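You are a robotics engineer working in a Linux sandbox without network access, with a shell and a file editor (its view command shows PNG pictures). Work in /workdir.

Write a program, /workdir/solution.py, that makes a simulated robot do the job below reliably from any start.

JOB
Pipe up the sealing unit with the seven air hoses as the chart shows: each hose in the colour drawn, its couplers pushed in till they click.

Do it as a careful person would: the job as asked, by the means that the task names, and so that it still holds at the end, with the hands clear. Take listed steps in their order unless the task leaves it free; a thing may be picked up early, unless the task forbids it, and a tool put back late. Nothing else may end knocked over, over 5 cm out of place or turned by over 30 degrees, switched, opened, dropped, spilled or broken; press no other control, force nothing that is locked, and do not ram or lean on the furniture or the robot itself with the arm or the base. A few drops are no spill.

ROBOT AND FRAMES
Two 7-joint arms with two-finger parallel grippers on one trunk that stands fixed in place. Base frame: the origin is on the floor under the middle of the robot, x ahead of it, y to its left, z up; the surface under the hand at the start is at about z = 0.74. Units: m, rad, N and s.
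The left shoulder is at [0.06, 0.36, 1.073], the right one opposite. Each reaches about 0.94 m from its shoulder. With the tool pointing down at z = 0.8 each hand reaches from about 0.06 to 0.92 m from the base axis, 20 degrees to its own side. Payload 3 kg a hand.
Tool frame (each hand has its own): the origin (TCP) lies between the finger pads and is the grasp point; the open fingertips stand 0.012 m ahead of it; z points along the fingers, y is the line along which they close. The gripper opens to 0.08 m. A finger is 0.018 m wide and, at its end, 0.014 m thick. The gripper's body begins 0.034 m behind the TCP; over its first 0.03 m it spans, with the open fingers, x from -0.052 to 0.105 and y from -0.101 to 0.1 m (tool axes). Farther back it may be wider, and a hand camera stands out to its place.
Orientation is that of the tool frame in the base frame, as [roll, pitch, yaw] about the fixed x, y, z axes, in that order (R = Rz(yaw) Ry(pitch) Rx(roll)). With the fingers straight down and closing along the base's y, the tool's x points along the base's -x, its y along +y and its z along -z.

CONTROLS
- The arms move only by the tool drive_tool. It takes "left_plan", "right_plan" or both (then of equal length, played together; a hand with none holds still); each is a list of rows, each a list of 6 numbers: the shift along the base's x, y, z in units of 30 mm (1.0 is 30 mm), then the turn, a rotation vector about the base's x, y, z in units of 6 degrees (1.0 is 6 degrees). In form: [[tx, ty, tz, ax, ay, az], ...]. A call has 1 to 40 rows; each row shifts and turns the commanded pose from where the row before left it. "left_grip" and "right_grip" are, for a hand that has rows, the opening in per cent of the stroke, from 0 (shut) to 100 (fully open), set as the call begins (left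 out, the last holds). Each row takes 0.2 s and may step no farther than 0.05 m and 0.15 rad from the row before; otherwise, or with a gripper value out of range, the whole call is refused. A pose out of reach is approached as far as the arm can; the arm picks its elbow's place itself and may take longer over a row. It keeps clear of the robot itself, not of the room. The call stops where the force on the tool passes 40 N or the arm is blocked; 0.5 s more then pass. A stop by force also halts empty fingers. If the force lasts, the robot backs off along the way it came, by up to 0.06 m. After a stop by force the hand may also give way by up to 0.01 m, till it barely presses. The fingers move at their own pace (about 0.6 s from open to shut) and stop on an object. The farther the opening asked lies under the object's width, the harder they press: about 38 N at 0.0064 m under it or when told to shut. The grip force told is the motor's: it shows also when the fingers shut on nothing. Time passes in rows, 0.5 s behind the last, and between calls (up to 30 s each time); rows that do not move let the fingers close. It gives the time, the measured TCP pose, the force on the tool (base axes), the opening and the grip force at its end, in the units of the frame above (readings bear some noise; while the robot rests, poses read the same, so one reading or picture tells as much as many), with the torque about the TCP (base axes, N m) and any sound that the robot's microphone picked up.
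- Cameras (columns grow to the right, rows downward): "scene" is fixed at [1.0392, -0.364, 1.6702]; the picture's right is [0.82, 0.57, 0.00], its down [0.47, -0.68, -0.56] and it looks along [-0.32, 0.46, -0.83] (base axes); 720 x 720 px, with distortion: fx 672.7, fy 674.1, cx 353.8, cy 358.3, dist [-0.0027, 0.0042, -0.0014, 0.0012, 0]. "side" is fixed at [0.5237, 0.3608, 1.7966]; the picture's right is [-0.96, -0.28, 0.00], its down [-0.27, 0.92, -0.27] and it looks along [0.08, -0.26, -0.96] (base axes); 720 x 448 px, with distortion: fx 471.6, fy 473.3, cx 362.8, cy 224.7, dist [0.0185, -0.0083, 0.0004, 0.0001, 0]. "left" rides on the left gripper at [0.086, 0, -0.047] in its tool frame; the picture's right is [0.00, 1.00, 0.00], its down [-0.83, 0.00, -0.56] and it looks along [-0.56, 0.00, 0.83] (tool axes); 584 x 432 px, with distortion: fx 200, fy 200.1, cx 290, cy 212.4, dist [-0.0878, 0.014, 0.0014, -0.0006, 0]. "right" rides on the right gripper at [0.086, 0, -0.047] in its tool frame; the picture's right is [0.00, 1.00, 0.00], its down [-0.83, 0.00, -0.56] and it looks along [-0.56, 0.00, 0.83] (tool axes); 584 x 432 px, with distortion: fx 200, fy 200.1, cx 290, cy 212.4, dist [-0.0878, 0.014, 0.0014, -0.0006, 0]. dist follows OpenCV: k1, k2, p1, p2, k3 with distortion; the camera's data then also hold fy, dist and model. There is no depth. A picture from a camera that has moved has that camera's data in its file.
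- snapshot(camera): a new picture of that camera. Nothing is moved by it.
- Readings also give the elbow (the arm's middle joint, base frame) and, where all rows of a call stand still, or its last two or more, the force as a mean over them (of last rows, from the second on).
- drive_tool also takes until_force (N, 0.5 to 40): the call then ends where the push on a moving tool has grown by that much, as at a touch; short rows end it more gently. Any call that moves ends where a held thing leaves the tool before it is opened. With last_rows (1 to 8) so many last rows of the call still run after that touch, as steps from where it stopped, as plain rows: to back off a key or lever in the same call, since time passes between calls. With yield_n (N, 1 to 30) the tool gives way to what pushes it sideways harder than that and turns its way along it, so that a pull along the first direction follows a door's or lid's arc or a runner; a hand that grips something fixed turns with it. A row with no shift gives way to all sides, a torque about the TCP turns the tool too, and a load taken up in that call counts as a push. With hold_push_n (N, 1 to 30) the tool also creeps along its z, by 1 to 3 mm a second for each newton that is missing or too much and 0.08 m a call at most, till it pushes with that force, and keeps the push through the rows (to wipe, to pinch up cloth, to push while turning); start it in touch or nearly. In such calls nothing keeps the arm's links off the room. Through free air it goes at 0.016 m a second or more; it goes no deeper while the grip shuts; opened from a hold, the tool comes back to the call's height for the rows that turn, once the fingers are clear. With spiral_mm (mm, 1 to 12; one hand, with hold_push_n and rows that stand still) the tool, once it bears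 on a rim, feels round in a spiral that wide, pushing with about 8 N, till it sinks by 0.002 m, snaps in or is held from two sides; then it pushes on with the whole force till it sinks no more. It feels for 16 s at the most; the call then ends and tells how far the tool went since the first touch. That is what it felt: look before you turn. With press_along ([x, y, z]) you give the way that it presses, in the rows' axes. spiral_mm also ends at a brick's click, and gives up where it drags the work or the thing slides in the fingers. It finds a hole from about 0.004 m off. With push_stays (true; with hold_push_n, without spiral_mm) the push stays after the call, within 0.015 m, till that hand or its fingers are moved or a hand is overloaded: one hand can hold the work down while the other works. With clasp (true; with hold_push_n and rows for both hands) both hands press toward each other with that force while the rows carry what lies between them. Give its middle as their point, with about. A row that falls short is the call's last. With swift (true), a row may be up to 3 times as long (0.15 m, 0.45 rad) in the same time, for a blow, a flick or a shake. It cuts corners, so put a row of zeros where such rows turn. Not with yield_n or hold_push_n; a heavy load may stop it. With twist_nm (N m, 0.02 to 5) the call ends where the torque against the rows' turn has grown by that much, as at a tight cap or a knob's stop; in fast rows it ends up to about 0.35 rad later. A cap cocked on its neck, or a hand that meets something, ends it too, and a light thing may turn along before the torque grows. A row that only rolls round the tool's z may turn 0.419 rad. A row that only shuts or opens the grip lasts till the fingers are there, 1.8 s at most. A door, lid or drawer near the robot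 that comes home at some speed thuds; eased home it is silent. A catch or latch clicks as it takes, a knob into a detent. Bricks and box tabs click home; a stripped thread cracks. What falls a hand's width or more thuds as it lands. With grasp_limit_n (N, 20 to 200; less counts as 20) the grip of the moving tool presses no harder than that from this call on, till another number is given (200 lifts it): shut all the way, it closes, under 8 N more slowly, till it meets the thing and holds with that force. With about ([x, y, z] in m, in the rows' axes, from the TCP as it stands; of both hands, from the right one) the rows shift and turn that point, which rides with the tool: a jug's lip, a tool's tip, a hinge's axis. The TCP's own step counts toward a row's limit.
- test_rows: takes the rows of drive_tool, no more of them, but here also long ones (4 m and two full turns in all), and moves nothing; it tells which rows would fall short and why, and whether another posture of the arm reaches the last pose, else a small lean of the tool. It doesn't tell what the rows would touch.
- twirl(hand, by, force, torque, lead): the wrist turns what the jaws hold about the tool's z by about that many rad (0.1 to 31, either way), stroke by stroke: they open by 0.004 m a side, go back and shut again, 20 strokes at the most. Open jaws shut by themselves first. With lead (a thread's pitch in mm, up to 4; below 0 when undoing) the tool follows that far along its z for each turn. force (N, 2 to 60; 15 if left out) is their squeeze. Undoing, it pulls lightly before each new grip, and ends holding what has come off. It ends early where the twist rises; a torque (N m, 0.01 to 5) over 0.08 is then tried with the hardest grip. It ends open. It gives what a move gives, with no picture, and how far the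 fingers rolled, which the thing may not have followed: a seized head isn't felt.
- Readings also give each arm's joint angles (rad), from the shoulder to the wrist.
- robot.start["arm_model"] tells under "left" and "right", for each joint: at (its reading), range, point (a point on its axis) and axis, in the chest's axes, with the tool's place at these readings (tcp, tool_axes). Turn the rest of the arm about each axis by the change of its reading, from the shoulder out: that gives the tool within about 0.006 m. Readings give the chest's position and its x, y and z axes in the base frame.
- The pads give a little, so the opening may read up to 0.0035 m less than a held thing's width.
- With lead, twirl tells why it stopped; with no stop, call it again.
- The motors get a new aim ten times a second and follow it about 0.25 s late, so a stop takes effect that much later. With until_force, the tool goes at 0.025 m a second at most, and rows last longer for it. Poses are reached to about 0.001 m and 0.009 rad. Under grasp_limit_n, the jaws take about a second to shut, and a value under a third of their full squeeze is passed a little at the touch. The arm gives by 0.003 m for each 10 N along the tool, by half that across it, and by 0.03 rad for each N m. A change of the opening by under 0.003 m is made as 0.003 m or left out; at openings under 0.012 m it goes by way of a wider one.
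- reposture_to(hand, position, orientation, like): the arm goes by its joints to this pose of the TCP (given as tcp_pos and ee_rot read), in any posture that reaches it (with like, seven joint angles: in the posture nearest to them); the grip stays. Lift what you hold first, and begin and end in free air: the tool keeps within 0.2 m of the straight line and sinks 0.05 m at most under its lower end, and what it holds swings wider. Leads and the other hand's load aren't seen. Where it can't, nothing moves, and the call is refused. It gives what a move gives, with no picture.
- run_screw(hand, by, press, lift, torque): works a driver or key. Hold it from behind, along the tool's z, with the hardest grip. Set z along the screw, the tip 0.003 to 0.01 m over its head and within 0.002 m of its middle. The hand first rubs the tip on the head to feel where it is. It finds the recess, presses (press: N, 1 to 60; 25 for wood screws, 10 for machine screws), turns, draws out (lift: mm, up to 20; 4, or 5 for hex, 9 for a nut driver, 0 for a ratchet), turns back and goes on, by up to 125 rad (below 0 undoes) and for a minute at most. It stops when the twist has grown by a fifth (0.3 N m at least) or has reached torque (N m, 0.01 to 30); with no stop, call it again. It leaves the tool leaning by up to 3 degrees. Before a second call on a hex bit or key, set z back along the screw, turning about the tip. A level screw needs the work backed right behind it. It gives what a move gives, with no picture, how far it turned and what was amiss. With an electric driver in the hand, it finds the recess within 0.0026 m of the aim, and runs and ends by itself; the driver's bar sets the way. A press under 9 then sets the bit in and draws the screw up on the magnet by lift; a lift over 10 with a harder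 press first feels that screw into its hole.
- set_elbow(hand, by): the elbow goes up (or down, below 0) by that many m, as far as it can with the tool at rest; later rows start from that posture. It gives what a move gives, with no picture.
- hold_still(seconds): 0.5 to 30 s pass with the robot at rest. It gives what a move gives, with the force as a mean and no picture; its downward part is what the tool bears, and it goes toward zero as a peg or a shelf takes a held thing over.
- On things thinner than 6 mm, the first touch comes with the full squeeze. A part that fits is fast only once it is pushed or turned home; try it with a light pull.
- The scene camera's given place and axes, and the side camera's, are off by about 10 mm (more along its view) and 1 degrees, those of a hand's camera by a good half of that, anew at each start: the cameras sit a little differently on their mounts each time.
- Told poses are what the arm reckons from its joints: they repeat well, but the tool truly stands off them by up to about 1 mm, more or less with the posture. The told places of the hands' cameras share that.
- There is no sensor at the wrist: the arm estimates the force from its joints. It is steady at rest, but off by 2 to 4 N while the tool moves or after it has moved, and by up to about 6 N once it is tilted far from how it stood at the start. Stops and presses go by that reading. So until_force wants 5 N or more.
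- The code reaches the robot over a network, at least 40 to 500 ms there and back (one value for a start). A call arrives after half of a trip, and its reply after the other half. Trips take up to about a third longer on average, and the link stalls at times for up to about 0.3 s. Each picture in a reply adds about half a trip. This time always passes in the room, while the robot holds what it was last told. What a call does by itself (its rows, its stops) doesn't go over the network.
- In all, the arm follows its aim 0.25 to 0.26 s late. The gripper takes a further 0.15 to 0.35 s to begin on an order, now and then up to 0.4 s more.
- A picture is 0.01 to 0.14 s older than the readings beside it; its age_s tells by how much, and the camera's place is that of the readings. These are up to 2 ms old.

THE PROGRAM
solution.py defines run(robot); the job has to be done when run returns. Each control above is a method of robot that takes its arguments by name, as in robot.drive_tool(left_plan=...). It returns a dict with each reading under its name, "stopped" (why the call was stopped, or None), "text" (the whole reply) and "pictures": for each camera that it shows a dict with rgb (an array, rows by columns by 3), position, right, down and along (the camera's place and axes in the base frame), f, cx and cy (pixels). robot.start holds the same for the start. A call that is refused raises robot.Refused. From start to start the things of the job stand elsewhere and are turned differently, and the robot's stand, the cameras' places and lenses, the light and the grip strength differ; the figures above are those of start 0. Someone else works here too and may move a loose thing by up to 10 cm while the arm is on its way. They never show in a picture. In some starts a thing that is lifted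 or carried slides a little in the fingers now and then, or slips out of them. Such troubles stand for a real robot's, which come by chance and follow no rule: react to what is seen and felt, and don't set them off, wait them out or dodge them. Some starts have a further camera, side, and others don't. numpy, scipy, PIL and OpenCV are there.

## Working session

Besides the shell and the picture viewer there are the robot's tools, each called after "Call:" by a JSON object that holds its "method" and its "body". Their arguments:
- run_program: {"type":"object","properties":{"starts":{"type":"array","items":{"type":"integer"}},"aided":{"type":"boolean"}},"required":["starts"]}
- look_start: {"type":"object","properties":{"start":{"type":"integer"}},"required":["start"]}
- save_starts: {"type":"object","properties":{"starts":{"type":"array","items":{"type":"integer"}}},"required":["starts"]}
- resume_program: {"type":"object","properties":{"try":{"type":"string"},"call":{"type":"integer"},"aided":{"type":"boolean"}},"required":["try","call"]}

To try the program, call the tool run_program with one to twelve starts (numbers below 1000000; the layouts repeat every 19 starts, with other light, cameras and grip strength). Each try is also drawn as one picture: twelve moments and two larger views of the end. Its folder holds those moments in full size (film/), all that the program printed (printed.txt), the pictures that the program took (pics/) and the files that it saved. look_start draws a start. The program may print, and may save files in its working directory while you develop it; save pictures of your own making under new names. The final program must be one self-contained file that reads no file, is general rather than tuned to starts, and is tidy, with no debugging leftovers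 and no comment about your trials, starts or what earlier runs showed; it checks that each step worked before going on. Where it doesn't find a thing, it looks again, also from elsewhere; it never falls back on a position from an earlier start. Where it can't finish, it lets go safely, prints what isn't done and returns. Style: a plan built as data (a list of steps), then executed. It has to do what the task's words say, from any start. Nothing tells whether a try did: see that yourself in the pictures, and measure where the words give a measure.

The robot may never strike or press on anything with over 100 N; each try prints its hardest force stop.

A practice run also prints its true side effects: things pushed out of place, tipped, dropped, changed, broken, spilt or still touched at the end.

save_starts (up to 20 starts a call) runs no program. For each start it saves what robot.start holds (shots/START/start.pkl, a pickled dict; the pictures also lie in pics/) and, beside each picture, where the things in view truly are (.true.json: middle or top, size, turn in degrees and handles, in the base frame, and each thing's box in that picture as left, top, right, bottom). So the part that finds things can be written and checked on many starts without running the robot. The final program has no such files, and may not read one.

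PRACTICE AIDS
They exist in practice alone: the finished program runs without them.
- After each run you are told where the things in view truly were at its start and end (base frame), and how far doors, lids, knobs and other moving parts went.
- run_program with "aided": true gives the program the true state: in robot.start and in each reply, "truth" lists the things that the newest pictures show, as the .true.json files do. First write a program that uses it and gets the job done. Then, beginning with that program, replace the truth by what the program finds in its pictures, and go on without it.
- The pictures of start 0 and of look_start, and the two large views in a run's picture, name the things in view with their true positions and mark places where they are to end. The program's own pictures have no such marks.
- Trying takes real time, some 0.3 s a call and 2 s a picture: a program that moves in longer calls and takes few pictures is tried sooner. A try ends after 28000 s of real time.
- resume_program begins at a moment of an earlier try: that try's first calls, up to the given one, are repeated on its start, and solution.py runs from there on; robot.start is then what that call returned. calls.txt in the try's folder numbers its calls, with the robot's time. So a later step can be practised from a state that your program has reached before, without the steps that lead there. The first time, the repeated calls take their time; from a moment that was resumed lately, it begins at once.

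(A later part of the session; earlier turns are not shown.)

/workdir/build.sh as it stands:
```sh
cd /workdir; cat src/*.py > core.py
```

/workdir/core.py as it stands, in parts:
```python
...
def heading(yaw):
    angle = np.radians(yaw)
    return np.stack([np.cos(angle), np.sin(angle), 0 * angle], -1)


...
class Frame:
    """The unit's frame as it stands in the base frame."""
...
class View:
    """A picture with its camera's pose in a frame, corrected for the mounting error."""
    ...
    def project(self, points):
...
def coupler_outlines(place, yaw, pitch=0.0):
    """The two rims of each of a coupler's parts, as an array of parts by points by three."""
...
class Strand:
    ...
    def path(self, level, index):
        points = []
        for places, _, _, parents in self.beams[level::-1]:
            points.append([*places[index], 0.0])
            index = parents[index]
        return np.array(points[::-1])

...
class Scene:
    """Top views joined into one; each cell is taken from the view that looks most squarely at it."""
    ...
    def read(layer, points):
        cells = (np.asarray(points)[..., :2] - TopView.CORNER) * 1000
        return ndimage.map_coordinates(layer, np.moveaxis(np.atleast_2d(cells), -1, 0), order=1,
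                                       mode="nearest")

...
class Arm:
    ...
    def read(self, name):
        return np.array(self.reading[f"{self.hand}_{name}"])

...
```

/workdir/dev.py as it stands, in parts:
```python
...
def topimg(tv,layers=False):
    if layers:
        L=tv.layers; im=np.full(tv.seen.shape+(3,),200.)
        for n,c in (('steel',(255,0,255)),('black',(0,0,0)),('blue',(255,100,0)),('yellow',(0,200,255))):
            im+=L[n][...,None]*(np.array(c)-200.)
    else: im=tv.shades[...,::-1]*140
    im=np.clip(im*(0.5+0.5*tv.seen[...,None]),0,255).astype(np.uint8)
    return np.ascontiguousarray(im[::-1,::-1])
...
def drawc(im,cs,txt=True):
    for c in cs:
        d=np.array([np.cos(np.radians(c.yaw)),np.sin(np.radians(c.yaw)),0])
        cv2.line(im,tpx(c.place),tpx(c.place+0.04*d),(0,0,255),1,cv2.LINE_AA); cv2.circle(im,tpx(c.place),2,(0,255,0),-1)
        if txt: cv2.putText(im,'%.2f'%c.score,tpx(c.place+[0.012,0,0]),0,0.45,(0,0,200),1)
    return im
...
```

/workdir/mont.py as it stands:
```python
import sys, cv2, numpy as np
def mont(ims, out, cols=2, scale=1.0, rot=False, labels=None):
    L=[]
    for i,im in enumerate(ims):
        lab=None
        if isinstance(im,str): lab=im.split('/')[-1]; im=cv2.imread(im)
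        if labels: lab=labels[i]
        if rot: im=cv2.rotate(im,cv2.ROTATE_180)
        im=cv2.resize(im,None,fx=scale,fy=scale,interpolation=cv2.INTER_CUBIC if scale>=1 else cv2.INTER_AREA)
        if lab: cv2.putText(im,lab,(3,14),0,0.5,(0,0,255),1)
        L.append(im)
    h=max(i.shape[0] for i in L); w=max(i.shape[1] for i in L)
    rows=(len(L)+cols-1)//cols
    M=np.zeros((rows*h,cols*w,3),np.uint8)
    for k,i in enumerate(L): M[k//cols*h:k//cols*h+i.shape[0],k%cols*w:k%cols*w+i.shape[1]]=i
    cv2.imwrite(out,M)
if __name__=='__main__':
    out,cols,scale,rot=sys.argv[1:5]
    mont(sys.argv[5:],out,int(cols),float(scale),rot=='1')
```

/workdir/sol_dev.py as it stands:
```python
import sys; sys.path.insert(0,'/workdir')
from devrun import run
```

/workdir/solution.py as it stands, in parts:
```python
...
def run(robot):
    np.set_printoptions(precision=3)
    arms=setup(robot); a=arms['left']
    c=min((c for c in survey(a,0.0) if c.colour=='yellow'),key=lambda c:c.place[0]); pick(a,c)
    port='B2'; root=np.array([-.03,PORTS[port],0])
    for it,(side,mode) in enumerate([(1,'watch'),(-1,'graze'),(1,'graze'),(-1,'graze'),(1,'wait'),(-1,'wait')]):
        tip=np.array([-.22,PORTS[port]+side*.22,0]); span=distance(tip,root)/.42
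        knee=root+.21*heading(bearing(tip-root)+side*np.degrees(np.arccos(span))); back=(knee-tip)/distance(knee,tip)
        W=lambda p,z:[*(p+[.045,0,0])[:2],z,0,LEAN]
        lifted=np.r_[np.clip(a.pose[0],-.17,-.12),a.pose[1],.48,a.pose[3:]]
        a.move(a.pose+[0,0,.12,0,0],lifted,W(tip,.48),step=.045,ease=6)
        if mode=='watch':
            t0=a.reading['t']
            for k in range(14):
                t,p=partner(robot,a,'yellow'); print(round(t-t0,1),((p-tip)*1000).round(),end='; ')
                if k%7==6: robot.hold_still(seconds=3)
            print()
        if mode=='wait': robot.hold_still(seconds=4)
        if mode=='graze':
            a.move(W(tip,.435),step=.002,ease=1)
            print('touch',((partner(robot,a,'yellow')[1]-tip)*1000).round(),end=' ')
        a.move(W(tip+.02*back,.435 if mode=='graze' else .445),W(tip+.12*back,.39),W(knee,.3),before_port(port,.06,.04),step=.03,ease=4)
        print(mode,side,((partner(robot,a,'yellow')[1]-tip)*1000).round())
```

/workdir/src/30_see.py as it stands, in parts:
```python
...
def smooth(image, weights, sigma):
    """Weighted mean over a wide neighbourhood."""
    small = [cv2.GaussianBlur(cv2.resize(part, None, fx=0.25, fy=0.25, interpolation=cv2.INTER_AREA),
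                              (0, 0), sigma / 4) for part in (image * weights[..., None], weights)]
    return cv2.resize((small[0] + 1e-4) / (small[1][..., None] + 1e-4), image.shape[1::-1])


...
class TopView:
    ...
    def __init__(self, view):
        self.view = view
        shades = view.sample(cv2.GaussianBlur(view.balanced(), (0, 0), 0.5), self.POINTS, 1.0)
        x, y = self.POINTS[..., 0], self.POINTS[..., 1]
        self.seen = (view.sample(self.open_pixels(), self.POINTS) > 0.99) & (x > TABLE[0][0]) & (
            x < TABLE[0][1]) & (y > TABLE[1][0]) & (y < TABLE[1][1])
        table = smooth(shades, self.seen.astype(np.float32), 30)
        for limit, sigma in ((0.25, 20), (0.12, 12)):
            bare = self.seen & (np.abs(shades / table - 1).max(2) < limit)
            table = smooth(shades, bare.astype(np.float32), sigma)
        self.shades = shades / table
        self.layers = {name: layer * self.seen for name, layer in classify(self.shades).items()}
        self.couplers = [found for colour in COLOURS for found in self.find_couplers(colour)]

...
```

Call:
{"method": "run_program", "body": {"starts": [0,2], "aided": true}}

```text
start 0: the program crashed; ended at 37 s after 19 calls; force stops 0; side effects: air yellow hose a is still touched; picture: runs/012_start0/film.png
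truly, at the start (base frame, m): black air hose middle [0.445, 0.377, 0.743]; black coupler middle [0.458, 0.251, 0.747], turned -164.0 degrees; black coupler middle [0.501, 0.264, 0.747], turned -164.0 degrees; blue air hose middle [0.616, -0.251, 0.743]; blue coupler middle [0.553, -0.141, 0.747], turned -169.0 degrees; blue coupler middle [0.595, -0.126, 0.747], turned 124.0 degrees; black air hose middle [0.716, 0.278, 0.743]; black coupler middle [0.681, 0.156, 0.747], turned 0.0 degrees; black coupler middle [0.726, 0.151, 0.747], turned 153.0 degrees; blue air hose middle [0.637, 0.373, 0.743]; blue coupler middle [0.576, 0.262, 0.747], turned 137.0 degrees; blue coupler middle [0.619, 0.248, 0.747], turned 136.0 degrees; yellow air hose middle [0.55, -0.108, 0.743]; yellow coupler middle [0.61, -0.014, 0.747], turned 147.0 degrees; yellow coupler middle [0.652, -0.029, 0.747], turned 130.0 degrees; black air hose middle [0.724, -0.274, 0.743]
truly, at the end (base frame, m): black air hose middle [0.445, 0.377, 0.743]; black coupler middle [0.458, 0.251, 0.747], turned -164.0 degrees; black coupler middle [0.501, 0.264, 0.747], turned -164.0 degrees; blue air hose middle [0.616, -0.251, 0.743]; blue coupler middle [0.553, -0.141, 0.747], turned -169.0 degrees; blue coupler middle [0.595, -0.126, 0.747], turned 122.0 degrees; black air hose middle [0.716, 0.278, 0.743]; black coupler middle [0.681, 0.156, 0.747], turned 0.0 degrees; black coupler middle [0.726, 0.151, 0.747], turned 153.0 degrees; blue air hose middle [0.637, 0.373, 0.743]; blue coupler middle [0.576, 0.262, 0.747], turned 137.0 degrees; blue coupler middle [0.619, 0.248, 0.747], turned 136.0 degrees; yellow air hose middle [0.518, 0.376, 1.025]; yellow coupler middle [0.59, 0.365, 1.213], turned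 88.0 degrees; yellow coupler middle [0.489, 0.36, 0.8], turned -18.0 degrees; black air hose middle [0.724, -0.274, 0.743]
cal left [0.759 0.001 0.74 ] 0.15911401168940364 True
Coupler(colour='yellow', place=array([-0.152, -0.019,  0.007]), yaw=np.float64(70.0), score=np.float64(1.008586051895613))
down 29.6  [-0.152 -0.019  0.015 70.119  9.912] [ 2.2  2.5 -1.3] 0.028 []
grip 30.9  [-0.152 -0.019  0.015 70.119  9.912] [ 2.2  2.5 -1.4] 0.0126 []
Traceback (most recent call last):
  File "solution.py", line 22, in run
    t,p=partner(robot,a,'yellow'); print(round(t-t0,1),((p-tip)*1000).round(),end='; ')
        ~~~~~~~^^^^^^^^^^^^^^^^^^
  File "solution.py", line 7, in partner
    return r['t'],(P[0] if P else np.full(3,np.nan))
           ~^^^^^
KeyError: 't'

start 2: the program crashed; ended at 36 s after 19 calls; force stops 0; side effects: air yellow hose a is still touched; picture: runs/012_start2/film.png
truly, at the start (base frame, m): black air hose middle [0.371, 0.399, 0.743]; black coupler middle [0.394, 0.275, 0.747], turned 27.0 degrees; black coupler middle [0.436, 0.291, 0.747], turned -168.0 degrees; blue air hose middle [0.457, -0.242, 0.743]; blue coupler middle [0.505, -0.125, 0.747], turned 140.0 degrees; blue coupler middle [0.543, -0.149, 0.747], turned 82.0 degrees; black air hose middle [0.63, 0.29, 0.743]; black coupler middle [0.557, 0.189, 0.747], turned -28.0 degrees; black coupler middle [0.595, 0.167, 0.747], turned 142.0 degrees; blue air hose middle [0.471, 0.226, 0.743]; blue coupler middle [0.469, 0.096, 0.747], turned 179.0 degrees; blue coupler middle [0.511, 0.113, 0.747], turned -165.0 degrees; yellow air hose middle [0.484, -0.09, 0.743]; yellow coupler middle [0.499, 0.028, 0.747], turned 165.0 degrees; yellow coupler middle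 [0.544, 0.026, 0.747], turned 160.0 degrees; black air hose middle [0.617, -0.273, 0.743]
truly, at the end (base frame, m): black air hose middle [0.371, 0.399, 0.743]; black coupler middle [0.394, 0.275, 0.747], turned 27.0 degrees; black coupler middle [0.436, 0.291, 0.747], turned -168.0 degrees; blue air hose middle [0.457, -0.242, 0.743]; blue coupler middle [0.505, -0.125, 0.747], turned 140.0 degrees; blue coupler middle [0.543, -0.149, 0.747], turned 82.0 degrees; black air hose middle [0.63, 0.29, 0.743]; black coupler middle [0.557, 0.189, 0.747], turned -28.0 degrees; black coupler middle [0.595, 0.167, 0.747], turned 142.0 degrees; blue air hose middle [0.471, 0.226, 0.743]; blue coupler middle [0.469, 0.096, 0.747], turned 179.0 degrees; blue coupler middle [0.511, 0.113, 0.747], turned -165.0 degrees; yellow air hose middle [0.404, 0.353, 1.026]; yellow coupler middle [0.488, 0.365, 1.213], turned -81.0 degrees; yellow coupler middle [0.361, 0.309, 0.804], turned -11.0 degrees; black air hose middle [0.617, -0.273, 0.743]
cal left [0.66 0.   0.74] 0.08475545725874734 True
Coupler(colour='yellow', place=array([-0.16 ,  0.025,  0.007]), yaw=np.float64(86.25), score=np.float64(1.0078910099105576))
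down 28.2  [-0.16   0.025  0.014 86.007  9.912] [-0.2  1.  -0.4] 0.0277 []
grip 29.4  [-0.16   0.025  0.014 86.007  9.912] [-0.4  0.9 -0.4] 0.0129 []
Traceback (most recent call last):
  File "solution.py", line 22, in run
    t,p=partner(robot,a,'yellow'); print(round(t-t0,1),((p-tip)*1000).round(),end='; ')
        ~~~~~~~^^^^^^^^^^^^^^^^^^
  File "solution.py", line 7, in partner
    return r['t'],(P[0] if P else np.full(3,np.nan))
           ~^^^^^
KeyError: 't'
```

```bash
cd /workdir; sed -i "s/return r\['t'\],/return 0,/; s/print(round(t-t0,1),((p-tip)/print(((p-tip)/; s/if k%7==6: robot.hold_still(seconds=3)/if k%7==6: print('T',robot.hold_still(seconds=3)['t']-t0)/" solution.py; grep -B3 -A2 thud runs/010_*/out.txt | cut -c1-200
```

```text
runs/010_start18/out.txt-[797s c345]    . l 1 [-0.0148 -0.0001  0.0482  0.2617  8.3079] err [ 0.1 -0.1 -0.5  0.1  0.1] F [-1.1  2.  -0.3] w 0.0178 0.0 
runs/010_start18/out.txt-[799s c346]    . l 4 [-0.0151 -0.0004  0.1245  0.2617  8.3079] err [-0.2 -0.4 -0.5  0.1  0.1] F [-0.6  1.9 -1.6] w 0.0178 0.1 
runs/010_start18/out.txt-[799s c346] port 4: clicked
runs/010_start18/out.txt:[802s c347]    . l 14 [-0.2001  0.5005  0.2698 -0.2073  0.    ] err [-0.1  0.5 -0.2 -0.2  0. ] F [ 0.6 -0.1 -0.2] w 0.0178 0.1 heard: thud
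runs/010_start18/out.txt-[802s c347] END 14 cpu 153.44
runs/010_start18/out.txt-[805s c348]    . l 10 [ -0.1349   0.1707   0.2198   0.2044 -11.8029] err [ 0.1  0.7 -0.2  0.2  0.2] F [-0.3  1.7 -0.4] w 0.08 0.1 
```

Call:
{"method": "run_program", "body": {"starts": [2], "aided": true}}

```text
start 2: the program ran to its end; ended at 123 s after 59 calls; force stops 0; side effects: air yellow hose a is still touched; picture: runs/013_start2/film.png
truly, at the start (base frame, m): black air hose middle [0.371, 0.399, 0.743]; black coupler middle [0.394, 0.275, 0.747], turned 27.0 degrees; black coupler middle [0.436, 0.291, 0.747], turned -168.0 degrees; blue air hose middle [0.457, -0.242, 0.743]; blue coupler middle [0.505, -0.125, 0.747], turned 140.0 degrees; blue coupler middle [0.543, -0.149, 0.747], turned 82.0 degrees; black air hose middle [0.63, 0.29, 0.743]; black coupler middle [0.557, 0.189, 0.747], turned -28.0 degrees; black coupler middle [0.595, 0.167, 0.747], turned 142.0 degrees; blue air hose middle [0.471, 0.226, 0.743]; blue coupler middle [0.469, 0.096, 0.747], turned 179.0 degrees; blue coupler middle [0.511, 0.113, 0.747], turned -165.0 degrees; yellow air hose middle [0.484, -0.09, 0.743]; yellow coupler middle [0.499, 0.028, 0.747], turned 165.0 degrees; yellow coupler middle [0.544, 0.026, 0.747], turned 160.0 degrees; black air hose middle [0.617, -0.273, 0.743]
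truly, at the end (base frame, m): black air hose middle [0.373, 0.398, 0.743]; black coupler middle [0.396, 0.275, 0.747], turned 58.0 degrees; black coupler middle [0.438, 0.289, 0.747], turned 32.0 degrees; blue air hose middle [0.457, -0.242, 0.743]; blue coupler middle [0.505, -0.125, 0.747], turned 140.0 degrees; blue coupler middle [0.543, -0.149, 0.747], turned 82.0 degrees; black air hose middle [0.63, 0.29, 0.743]; black coupler middle [0.557, 0.189, 0.747], turned -28.0 degrees; black coupler middle [0.595, 0.167, 0.747], turned 142.0 degrees; blue air hose middle [0.476, 0.228, 0.743]; blue coupler middle [0.5, 0.107, 0.747], turned -154.0 degrees; blue coupler middle [0.515, 0.115, 0.747], turned 50.0 degrees; yellow air hose middle [0.454, 0.155, 0.761]; yellow coupler middle [0.603, 0.144, 0.82], turned -124.0 degrees; yellow coupler middle [0.402, 0.0, 0.747], turned 11.0 degrees; black air hose middle [0.617, -0.273, 0.743]
cal left [ 0.66 -0.    0.74] 0.08574512458371164 True
Coupler(colour='yellow', place=array([-0.16 ,  0.025,  0.007]), yaw=np.float64(86.25), score=np.float64(0.9189205291609571))
down 27.9  [-0.16   0.024  0.014 86.408  9.912] [-0.7 -0.5  0.3] 0.0277 []
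grip 29.1  [-0.16   0.024  0.014 86.408  9.912] [-0.5 -0.4 -0.4] 0.0129 []
[-79. -66.  67.]; [-29. -14.  53.]; [32. 51. 55.]; [56. 79. 62.]; [26. 50. 54.]; [-31.  -9.  52.]; [-74. -57.  64.]; T 5.0
[45. 58. 57.]; [32. 54. 55.]; [-6. 20. 51.]; [-54. -29.  57.]; [-69. -52.  62.]; [-49. -39.  57.]; [-5.  1. 51.]; T 10.100000000000001

watch 1 [ 57. 151.   7.]
touch [-27.  35.  21.] graze -1 [-19.  56.   7.]
touch [-6. -2. 20.] graze 1 [-40. -27.   7.]
touch [-9. -9. 20.] graze -1 [-2. 15.  7.]
wait 1 [-36.  -5.   8.]
wait -1 [-38.  75.   7.]
```

```bash
cd /workdir; cp sol_dev.py solution.py; cat > ld.py <<'E'
from dev import *
import core,re,os
from core import *
np.set_printoptions(precision=3,suppress=True,linewidth=200)
def meta(run,n): return pickle.load(open(f'runs/{run}/dbg/{n:03d}.pkl','rb'))
def view(run,n):
    h,p,fr,m,pose,who=meta(run,n); p=dict(p); p['rgb']=np.ascontiguousarray(cv2.imread(f'runs/{run}/pics/{n:03d}_{h}.png')[:,:,::-1])
    v=View(p,Frame(*fr),m); v.pose=pose; v.hand=h; return v
def calls(run,key):
    return [n for n in sorted(int(os.path.basename(f)[:-4]) for f in glob.glob(f'runs/{run}/dbg/*.pkl')) if key in meta(run,n)[5]]
def line(run,n):
    return next((l for l in open(f'runs/{run}/out.txt') if f' c{n}]' in l),'')
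E
cat > t15.py <<'E'
from ld import *
ims=[];labs=[]
for run in ('010_start18','010_start10'):
    for n in calls(run,'push_home'):
        v=view(run,n); l=line(run,n+1); w=np.array(eval(re.search(r'touch: (\[.*?\])',l)[1]))*1000
        im=v.picture['rgb'][...,::-1]; c=v.project(v.pose[:3]+[0,0,-.0068]).round().astype(int)
        o=cv2.resize(im[c[1]-50:c[1]+50,c[0]-40:c[0]+40],None,fx=2.5,fy=2.5,interpolation=cv2.INTER_CUBIC)
        for part in coupler_outlines(v.pose[:3]+[0,0,-.0068],0)[1:3]:
            q=(v.project(part[:16])-c+[40.5,50.5])*2.5; cv2.polylines(o,[q.round().astype(np.int32)],True,(0,0,255))
        ims.append(o); labs.append(f'{n} {w.round(1)} {"snap" in l}')
mont(ims,'v/a.jpg',8,1,True,labs)
E
python3 t15.py; ls runs/010_start18/pics | tail -3
```

```text
395_left.png
398_right.json
398_right.png[ WARN:0@0.432] global loadsave.cpp:275 findDecoder imread_('runs/010_start18/pics/034_left.png'): can't open/read file: check file path/integrity
Traceback (most recent call last):
  File "/workdir/t15.py", line 5, in <module>
    v=view(run,n); l=line(run,n+1); w=np.array(eval(re.search(r'touch: (\[.*?\])',l)[1]))*1000
  File "/workdir/ld.py", line 7, in view
    h,p,fr,m,pose,who=meta(run,n); p=dict(p); p['rgb']=np.ascontiguousarray(cv2.imread(f'runs/{run}/pics/{n:03d}_{h}.png')[:,:,::-1])
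                                                                            ~~~~~~~~~~~~~~~~~~~~~~~~~~~~~~~~~~~~~~~~~~~~~~^^^^^^^^^^
TypeError: 'NoneType' object is not subscriptable
```

View /workdir/v/a.jpg

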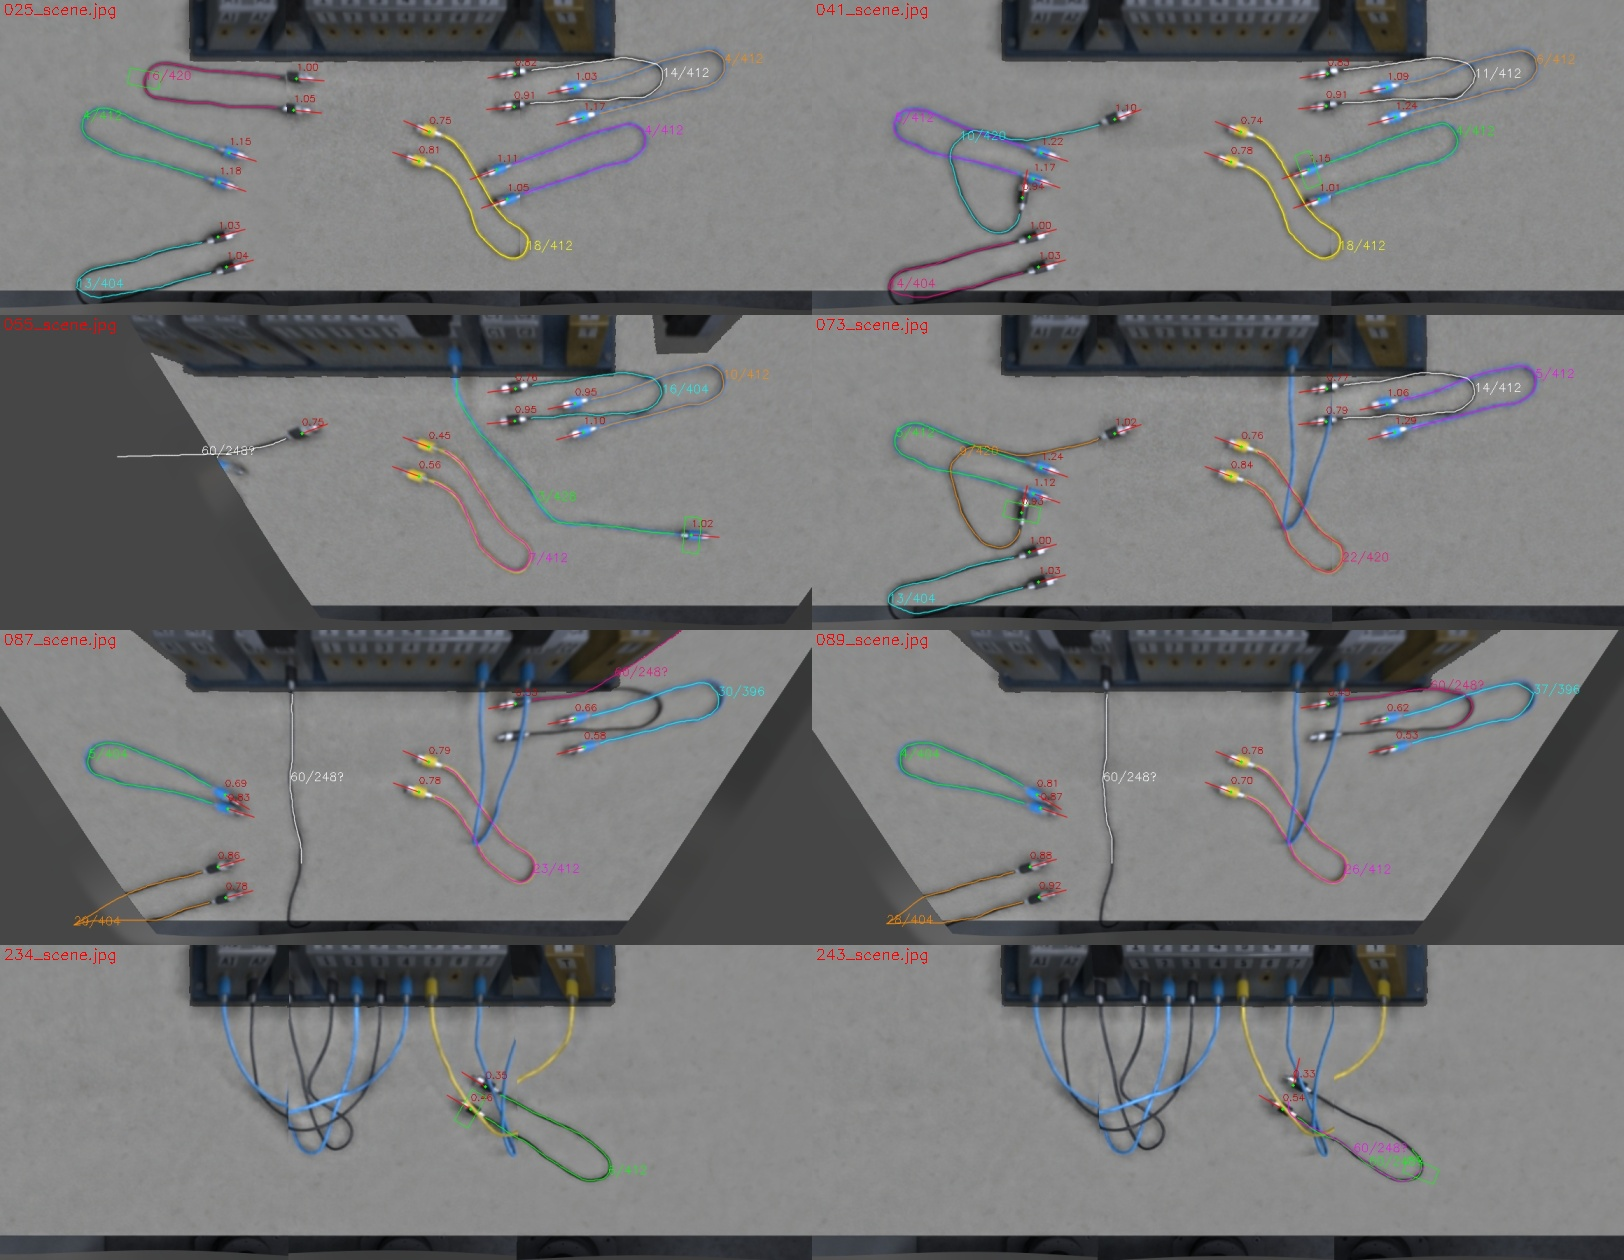

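```bash
cd /workdir; python3 - <<'E'
s=open('ld.py').read()
s=s.replace("cv2.imread(f'runs/{run}/pics/{n:03d}_{h}.png')","cv2.imread(picfile(run,n))")
s=s.replace("def view(","""def picfile(run,n):
    N=sorted(int(os.path.basename(f)[:-4]) for f in glob.glob(f'runs/{run}/dbg/*.pkl'))
    F=sorted((f for f in glob.glob(f'runs/{run}/pics/*.png') if ('left' in f or 'right' in f) and '/000_' not in f),key=lambda f:int(os.path.basename(f).split('_')[0]))
    assert len(F)==len(N),(len(F),len(N)); return F[N.index(n)]
def view(""")
open('ld.py','w').write(s)
E
rm v/a.jpg; python3 t15.py
```

```text
(no output)
```

View /workdir/v/a.jpg

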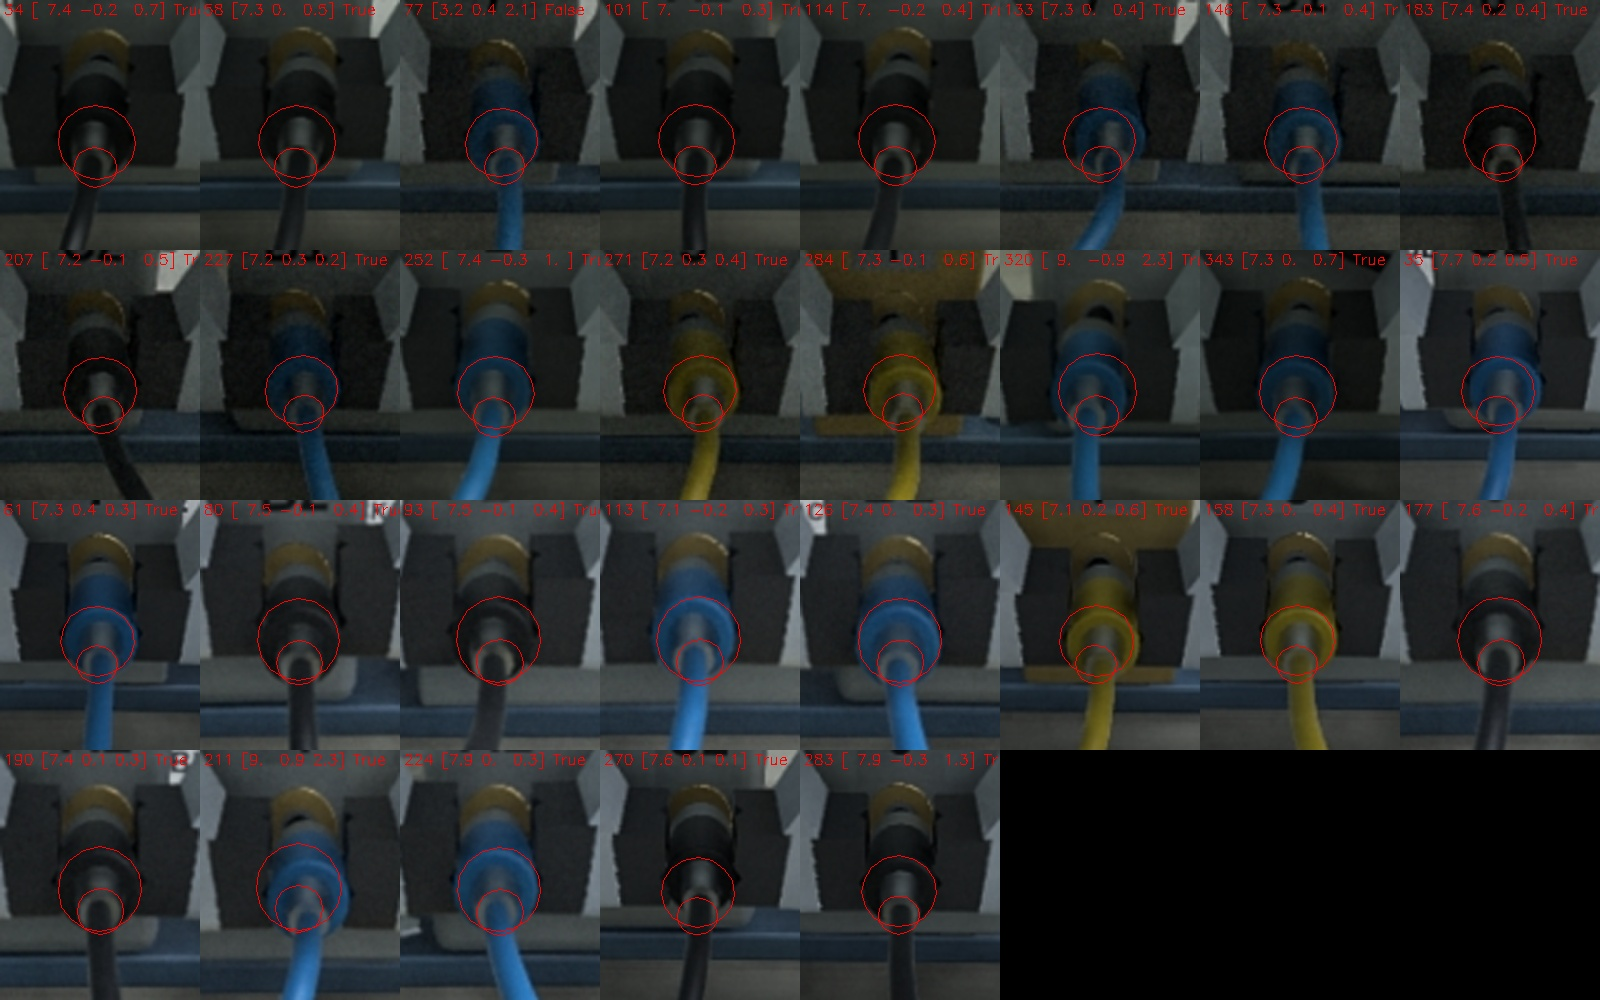

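```bash
cd /workdir; cat > ins.py <<'E'
import sys,re,glob,numpy as np
np.set_printoptions(precision=1,suppress=True,linewidth=200)
R=[]
for f in sorted(sum((glob.glob(f'runs/{a}_*/out.txt') for a in sys.argv[1:]),[])):
    prev=None;g=None
    for l in open(f):
        m=re.search(r'c(\d+)\]\s+\. (\w) (\d+) \[(.*?)\] err \[(.*?)\] F \[(.*?)\] w (\S+) (\S+)',l)
        if not m: continue
        p=np.array(m[4].split(),float)
        if m[3]=='1' and p[2]<0.025 and float(m[8])>10: g=p
        t=re.search(r'touch: \[(.*?)\]',l)
        if t: R.append([prev[2]*1e3-42-(g[2]*1e3-7),pe[1],prev[4]-g[4],*np.array(eval(t[1]))*1e3,(p[2]-prev[2])*1e3,p[4]-prev[4],p[0]*1e3,'snap' in l,int(f.split('start')[1].split('/')[0]),int(m[1])])
        prev=p; pe=np.array(m[5].split(),float)
R=np.array(R); print('aimz aimy dtilt wx wy wz dzfinal dtiltfinal xfinal snap start call'); print(len(R),np.median(R,0),'\n',R.std(0))
print(R[(np.abs(R[:,5]-.4)>.7)|(R[:,9]==0)|(np.abs(R[:,4])>.8)])
E
python3 ins.py 010
cat > t16.py <<'E'
from ld import *
run='010_start18'; ims=[]
for n in calls(run,'check_hold')[-4:]:
    v=view(run,n); sc=Scene([v]); t=sc.tops[0]; c=tpx(v.pose[:3]-.03*heading(v.pose[3]))
    for L in (0,1): ims.append(drawc(topimg(t,L),sc.couplers,False)[c[1]-50:c[1]+50,c[0]-50:c[0]+50])
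mont(ims,'v/a.jpg',4,3)
E
python3 t16.py
```

```text
aimz aimy dtilt wx wy wz dzfinal dtiltfinal xfinal snap start call
46 [ -0.4  -0.1   0.1   7.5   0.    0.4   0.5  -1.5 -16.5   1.   10.  153. ] 
 [ 0.7  0.8  0.2  1.4  0.3  0.5  0.7  0.6  2.   0.1  6.8 84.5]
[[ -2.3  -1.9   0.3   9.    0.9   2.3   2.1  -1.4 -17.8   1.   10.  212. ]
 [ -0.6  -0.1   0.1   7.9  -0.3   1.3   1.4  -2.8 -16.    1.   10.  284. ]
 [ -0.4  -0.2  -0.2   3.2   0.4   2.1   2.   -2.2 -20.9   0.   18.   78. ]
 [ -2.5   1.4   0.3   9.   -0.9   2.3   2.8  -0.9 -18.    1.   18.  321. ]
 [ -0.6  -1.    0.1   8.9   0.1  -0.6   0.2  -1.6 -15.1   1.    2.   36. ]
 [  0.    1.2  -0.1  10.   -0.4   1.2   0.6  -2.5 -11.6   1.    2.  100. ]
 [ -0.8  -0.1  -0.1  10.4   0.2   1.4   1.3  -2.8 -13.8   1.    2.  189. ]]
```

View /workdir/v/a.jpg

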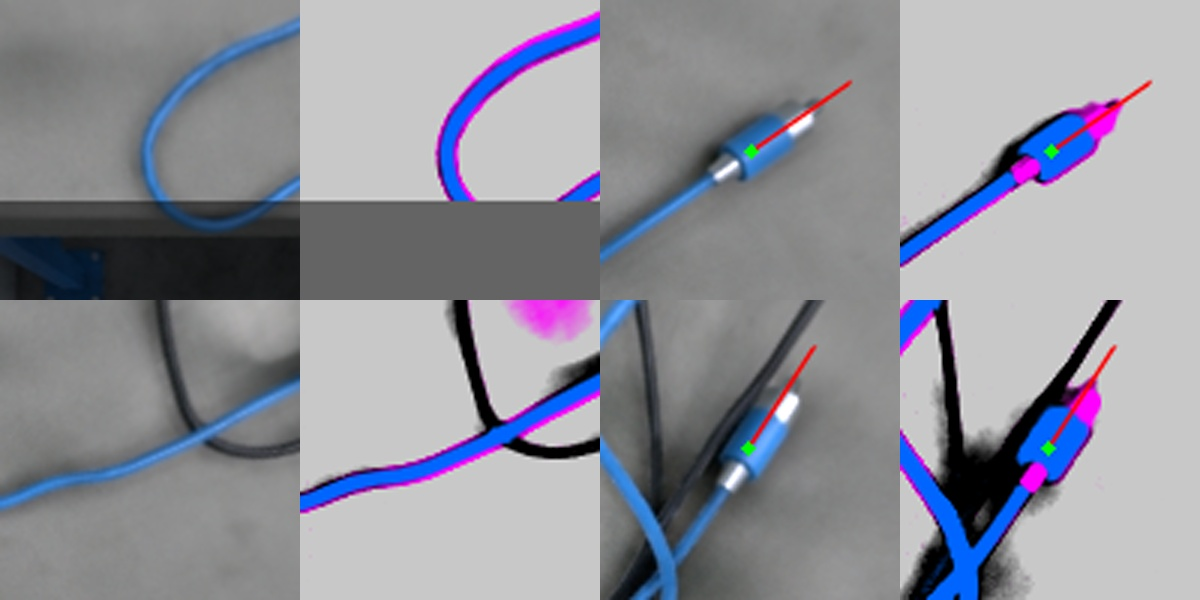

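```bash
cd /workdir; cat t11.py t13.py | head -60; python3 - <<'E'
s=open('src/30_see.py').read()
s=s.replace("""        self.shades = shades / table
""","""        flat = shades / table
        sharp = np.abs(cv2.GaussianBlur(flat, (0, 0), 1.2) - cv2.GaussianBlur(flat, (0, 0), 3))
        soft = self.seen & (sharp.max(2) < 0.035) & (flat.min(2) > 0.55) & (np.ptp(flat, 2) < 0.08)
        soft = cv2.erode(soft.astype(np.float32), np.ones((3, 3)))
        self.shades = flat / smooth(flat, soft, 6)
""")
s=s.replace("return cv2.resize((small[0] + 1e-4) / (small[1][..., None] + 1e-4), image.shape[1::-1])","return cv2.resize((small[0] + 1e-3) / (small[1][..., None] + 1e-3), image.shape[1::-1])")
open('src/30_see.new','w').write(s)
E
time python3 t11.py | tail -12; cp src/30_see.py see_old.txt; mv src/30_see.new src/30_see.py; sh build.sh; python3 t11.py | tail -12; python3 t16.py
```

```text
from dev import *
from core import *
from multiprocessing import Pool
cv2.setNumThreads(1)
np.set_printoptions(precision=2,suppress=True,linewidth=200)
cal=pickle.load(open('cal.pkl','rb')); T=pickle.load(open('truth.pkl','rb'))
def job(a):
    s,h,k=a; fr,m,shots=cal[s,h]; F=Frame(*fr); tv=TopView(View(shots[k],F,m)); o=tv.view.origin; R=[];M=[]
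    tr=[(n,F.from_base(c)-0.004*heading(y),y) for n,c,y in T[s-19] if y is not None]
    def crop(c,cs):
        im=cv2.copyMakeBorder(drawc(topimg(tv),cs,False),50,50,50,50,0); u,v=tpx(c); return im[v:v+100,u:u+100]
    for c in tv.couplers:
        e=[(( c.place-p)@heading(y)*1000,(c.place-p)@heading(y+90)*1000,wrap(c.yaw-y)) for n,p,y in tr if n==c.colour and distance(p,c.place)<0.01]
        R.append((a,c,distance(c.place,o)/o[2],e[0] if e else None,crop(c.place,[c])))
    for n,p,y in tr:
        q=np.round(tv.cells(p)).astype(int)
        if tv.seen[q[1]-12:q[1]+12,q[0]-25:q[0]+25].all() and not any(distance(p,c.place)<0.01 for c in tv.couplers): M.append((a,n,p,distance(p,o)/o[2]))
    return R,M
out=Pool(2).map(job,[(s,h,k) for s,h in cal for k in (0,1)])
R=sum([o[0] for o in out],[]); print('missed',sum([o[1] for o in out],[]))
for col in COLOURS:
  for lo,hi in ((0,.6),(.6,1.1),(1.1,3)):
    E=np.array([r[3]+(r[1].score,) for r in R if r[3] and r[1].colour==col and lo<=r[2]<hi])
    if len(E): print(col,lo,len(E),E.mean(0),E.std(0),np.abs(E).max(0)[:3],E[:,3].min().round(2))
pickle.dump(R,open('det.pkl','wb'))
R=[r for r in R if r[2]<1.2]; R.sort(key=lambda r:r[1].score); print(len(R),np.percentile([r[1].score for r in R],[5,10,20,50]))
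mont([r[4] for r in R[:72]],'v/a.png',12,1.5,False,['%.2f %s %.1f'%(r[1].score,r[1].colour[:3],r[2]) for r in R[:72]])
from dev import *
from core import *
from multiprocessing import Pool
import time
cv2.setNumThreads(1)
cal=pickle.load(open('cal.pkl','rb'))
def job(s):
    t=time.time(); sc=Scene([View(cal[s,h][2][0],Frame(*cal[s,h][0]),cal[s,h][1]) for h in SIDES]); t1=time.time(); H=sc.hoses()
    print(s-19,len(sc.couplers),[(h.near.colour[:3],round(h.doubt),len(h.path)*4,round(1000*distance(h.near.place,h.far.place)) if h.far else None) for h in H[::2]],round(t1-t,1),round(time.time()-t1,1))
    return sceneimg(sc,H)[150:570,120:1160]
ims=Pool(2).map(job,range(19,38))
mont([ims[i] for i in (0,3,8,11,17,18)],'v/a.png',2,0.9)
missed [((19, 'left', 0), 'blue', array([-0.16, -0.13,  0.01]), np.float64(1.4707142571914154)), ((19, 'right', 1), 'black', array([-0.03,  0.16,  0.01]), np.float64(1.7730951682127165)), ((20, 'right', 0), 'black', array([-0.19,  0.14,  0.01]), np.float64(1.4404826546705507)), ((20, 'right', 0), 'black', array([-0.14,  0.13,  0.01]), np.float64(1.433119950363155)), ((21, 'right', 0), 'black', array([-0.1 ,  0.19,  0.01]), np.float64(1.7023794344473924)), ((21, 'right', 0), 'black', array([-0.06,  0.17,  0.01]), np.float64(1.6714835407473705)), ((21, 'right', 1), 'black', array([-0.06,  0.17,  0.01]), np.float64(1.7320679185941714)), ((22, 'left', 1), 'black', array([-0.1 ,  0.13,  0.01]), np.float64(0.4367333059982434)), ((22, 'right', 1), 'black', array([-0.14,  0.11,  0.01]), np.float64(1.3453202464529528)), ((25, 'right', 0), 'blue', array([-0.04,  0.11,  0.01]), np.float64(1.5330367433364007)), ((25, 'right', 0), 'yellow', array([-0.21,  0.12,  0.01]), np.float64(1.3709534161022263)), ((25, 'right', 1), 'blue', array([-0.04,  0.11,  0.01]),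 np.float64(1.5137090389002075)), ((26, 'left', 0), 'yellow', array([-0.23,  0.02,  0.01]), np.float64(0.859816124575296)), ((26, 'right', 0), 'black', array([-0.07,  0.21,  0.01]), np.float64(1.8153761770321235)), ((27, 'right', 0), 'black', array([-0.15,  0.11,  0.01]), np.float64(1.34112532486598)), ((27, 'right', 0), 'black', array([-0.11,  0.08,  0.01]), np.float64(1.2777190952733741)), ((27, 'right', 0), 'black', array([-0.05,  0.21,  0.01]), np.float64(1.854452451748605)), ((28, 'right', 0), 'black', array([-0.06,  0.23,  0.01]), np.float64(1.8981328962307307)), ((30, 'left', 0), 'yellow', array([-0.29, -0.01,  0.01]), np.float64(0.9452782603649259)), ((30, 'left', 0), 'yellow', array([-0.24, -0.01,  0.01]), np.float64(0.9291055668428267)), ((31, 'right', 0), 'black', array([-0.16,  0.13,  0.01]), np.float64(1.6116204915950847)), ((32, 'right', 0), 'black', array([-0.2 ,  0.1 ,  0.01]), np.float64(1.2690863720861472)), ((32, 'right', 0), 'black', array([-0.15,  0.1 ,  0.01]), np.float64(1.2828253735958843)), ((32, 'right', 0), 'blue', array([-0.05,  0.16,  0.01]), np.float64(1.6326495485640415)), ((32, 'right', 1), 'black', array([-0.15,  0.1 ,  0.01]), np.float64(1.2399568043460614)), ((33, 'left', 0), 'yellow', array([-0.22, -0.03,  0.01]), np.float64(1.0448425253193656)), ((33, 'left', 0), 'yellow', array([-0.17, -0.04,  0.01]), np.float64(1.0902400048991046)), ((33, 'right', 0), 'black', array([-0.17,  0.11,  0.01]), np.float64(1.3408891775851608)), ((33, 'right', 0), 'black', array([-0.13,  0.09,  0.01]), np.float64(1.3164398141935814)), ((33, 'right', 0), 'black', array([-0.08,  0.16,  0.01]), np.float64(1.635614882327887)), ((33, 'right', 0), 'black', array([-0.04,  0.15,  0.01]), np.float64(1.6431784494149708)), ((33, 'right', 1), 'black', array([-0.13,  0.09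,  0.01]), np.float64(1.2805615387123899)), ((33, 'right', 1), 'black', array([-0.04,  0.15,  0.01]), np.float64(1.6648450093835554)), ((34, 'right', 0), 'black', array([-0.13,  0.14,  0.01]), np.float64(1.505041383007966)), ((34, 'right', 0), 'black', array([-0.09,  0.12,  0.01]), np.float64(1.4715522769620883)), ((35, 'right', 0), 'black', array([-0.15,  0.14,  0.01]), np.float64(1.5037696218840808)), ((35, 'right', 0), 'black', array([-0.09,  0.16,  0.01]), np.float64(1.647085590210458)), ((35, 'right', 0), 'black', array([-0.05,  0.15,  0.01]), np.float64(1.6840572534780045)), ((35, 'right', 1), 'black', array([-0.05,  0.15,  0.01]), np.float64(1.7177156562864455)), ((36, 'left', 0), 'blue', array([-0.15, -0.13,  0.01]), np.float64(1.453772344260258)), ((36, 'right', 0), 'black', array([-0.15,  0.08,  0.01]), np.float64(1.277170206913896)), ((36, 'right', 0), 'black', array([-0.07,  0.23,  0.01]), np.float64(1.905510596184033)), ((37, 'left', 0), 'yellow', array([-0.23, -0.03,  0.01]), np.float64(1.0171942353664698)), ((37, 'left', 0), 'yellow', array([-0.19, -0.  ,  0.01]), np.float64(0.940479576975205))]
black 0 91 [-0.45  0.17 -0.44  1.09] [0.7  1.01 9.52 0.13] [ 4.22  5.38 87.75] 0.39
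black 0.6 42 [-0.64 -0.16  1.02  1.04] [0.55 0.66 1.43 0.11] [2.14 1.8  4.28] 0.8
black 1.1 19 [-1.93  0.63  2.64  0.53] [1.96 1.41 3.88 0.14] [5.54 2.57 7.79] 0.34
blue 0 114 [-0.76 -0.09 -0.27  1.14] [0.68 0.6  1.36 0.12] [2.32 1.46 4.25] 0.41
blue 0.6 8 [-0.9   0.28  2.12  1.04] [0.42 0.5  2.66 0.16] [1.41 1.43 6.87] 0.79
blue 1.1 21 [-3.27  0.08 -0.68  0.6 ] [1.56 1.42 4.39 0.13] [7.33 2.76 9.78] 0.34
yellow 0 9 [-1.07  0.09  1.07  0.75] [0.66 0.36 1.18 0.1 ] [2.2  0.71 2.59] 0.59
yellow 0.6 80 [-0.99 -0.29 -0.97  0.63] [0.78 0.57 1.89 0.18] [2.91 1.37 6.25] 0.35
yellow 1.1 3 [-1.21  0.74 -1.99  0.47] [0.37 0.53 2.87 0.03] [1.74 1.28 5.57] 0.43
510 [0.49 0.61 0.86 1.07]
missed [((19, 'left', 0), 'blue', array([-0.16, -0.13,  0.01]), np.float64(1.4707142571914154)), ((19, 'right', 1), 'black', array([-0.03,  0.16,  0.01]), np.float64(1.7730951682127165)), ((20, 'left', 0), 'black', array([-0.1 ,  0.23,  0.01]), np.float64(0.49327579356557244)), ((20, 'left', 1), 'black', array([-0.07,  0.26,  0.01]), np.float64(0.6375530934737081)), ((20, 'right', 0), 'black', array([-0.19,  0.14,  0.01]), np.float64(1.4404826546705507)), ((20, 'right', 0), 'black', array([-0.14,  0.13,  0.01]), np.float64(1.433119950363155)), ((21, 'right', 0), 'black', array([-0.1 ,  0.19,  0.01]), np.float64(1.7023794344473924)), ((21, 'right', 0), 'black', array([-0.06,  0.17,  0.01]), np.float64(1.6714835407473705)), ((21, 'right', 1), 'black', array([-0.06,  0.17,  0.01]), np.float64(1.7320679185941714)), ((22, 'left', 0), 'black', array([-0.1 ,  0.13,  0.01]), np.float64(0.6717457588712947)), ((22, 'left', 1), 'black', array([-0.1 ,  0.13,  0.01]), np.float64(0.4367333059982434)), ((25, 'right', 0), 'yellow', array([-0.21,  0.12,  0.01]), np.float64(1.3709534161022263)), ((25, 'right', 1), 'blue',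 array([-0.04,  0.11,  0.01]), np.float64(1.5137090389002075)), ((26, 'right', 0), 'black', array([-0.07,  0.21,  0.01]), np.float64(1.8153761770321235)), ((27, 'right', 0), 'black', array([-0.15,  0.11,  0.01]), np.float64(1.34112532486598)), ((27, 'right', 0), 'black', array([-0.05,  0.21,  0.01]), np.float64(1.854452451748605)), ((28, 'right', 0), 'black', array([-0.06,  0.23,  0.01]), np.float64(1.8981328962307307)), ((30, 'left', 0), 'yellow', array([-0.29, -0.01,  0.01]), np.float64(0.9452782603649259)), ((30, 'left', 0), 'yellow', array([-0.24, -0.01,  0.01]), np.float64(0.9291055668428267)), ((31, 'right', 0), 'black', array([-0.16,  0.13,  0.01]), np.float64(1.6116204915950847)), ((32, 'right', 1), 'black', array([-0.15,  0.1 ,  0.01]), np.float64(1.2399568043460614)), ((33, 'left', 0), 'yellow', array([-0.17, -0.04,  0.01]), np.float64(1.0902400048991046)), ((33, 'right', 0), 'black', array([-0.08,  0.16,  0.01]), np.float64(1.635614882327887)), ((33, 'right', 0), 'black', array([-0.04,  0.15,  0.01]), np.float64(1.6431784494149708)), ((33, 'right', 1), 'black', array([-0.04,  0.15,  0.01]), np.float64(1.6648450093835554)), ((34, 'right', 0), 'black', array([-0.09,  0.12,  0.01]), np.float64(1.4715522769620883)), ((35, 'right', 0), 'black', array([-0.15,  0.14,  0.01]), np.float64(1.5037696218840808)), ((35, 'right', 0), 'black', array([-0.09,  0.16,  0.01]), np.float64(1.647085590210458)), ((35, 'right', 0), 'black', array([-0.05,  0.15,  0.01]), np.float64(1.6840572534780045)), ((35, 'right', 1), 'black', array([-0.05,  0.15,  0.01]), np.float64(1.7177156562864455)), ((36, 'right', 0), 'black', array([-0.07,  0.23,  0.01]), np.float64(1.905510596184033))]
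black 0 90 [-0.46  0.24 -0.31  1.08] [0.68 0.97 9.65 0.12] [ 4.22  5.38 88.25] 0.42
black 0.6 40 [-0.73 -0.04  1.16  1.02] [0.55 0.6  1.2  0.12] [1.81 1.38 3.87] 0.78
black 1.1 29 [-2.12  0.52  2.06  0.52] [2.07 1.41 3.75 0.16] [5.5  3.13 7.79] 0.33
blue 0 115 [-0.75 -0.05 -0.27  1.17] [0.68 0.64 1.41 0.14] [2.32 1.55 4.25] 0.36
blue 0.6 8 [-0.83  0.14  1.46  1.08] [0.38 0.56 1.73 0.14] [1.41 1.43 3.87] 0.87
blue 1.1 24 [-3.58  0.16  0.44  0.63] [1.78 1.19 5.12 0.16] [ 7.33  2.43 16.12] 0.34
yellow 0 9 [-1.07  0.09  0.99  0.79] [0.66 0.36 1.3  0.1 ] [2.2  0.71 2.59] 0.62
yellow 0.6 84 [-1.02 -0.29 -1.    0.66] [0.78 0.56 1.84 0.19] [2.91 1.37 5.5 ] 0.35
yellow 1.1 3 [-1.32  0.79 -1.99  0.48] [0.34 0.46 2.87 0.06] [1.74 1.28 5.57] 0.42
513 [0.51 0.63 0.85 1.09]
real	1m3.755s
user	1m51.492s
sys	0m8.580s
```

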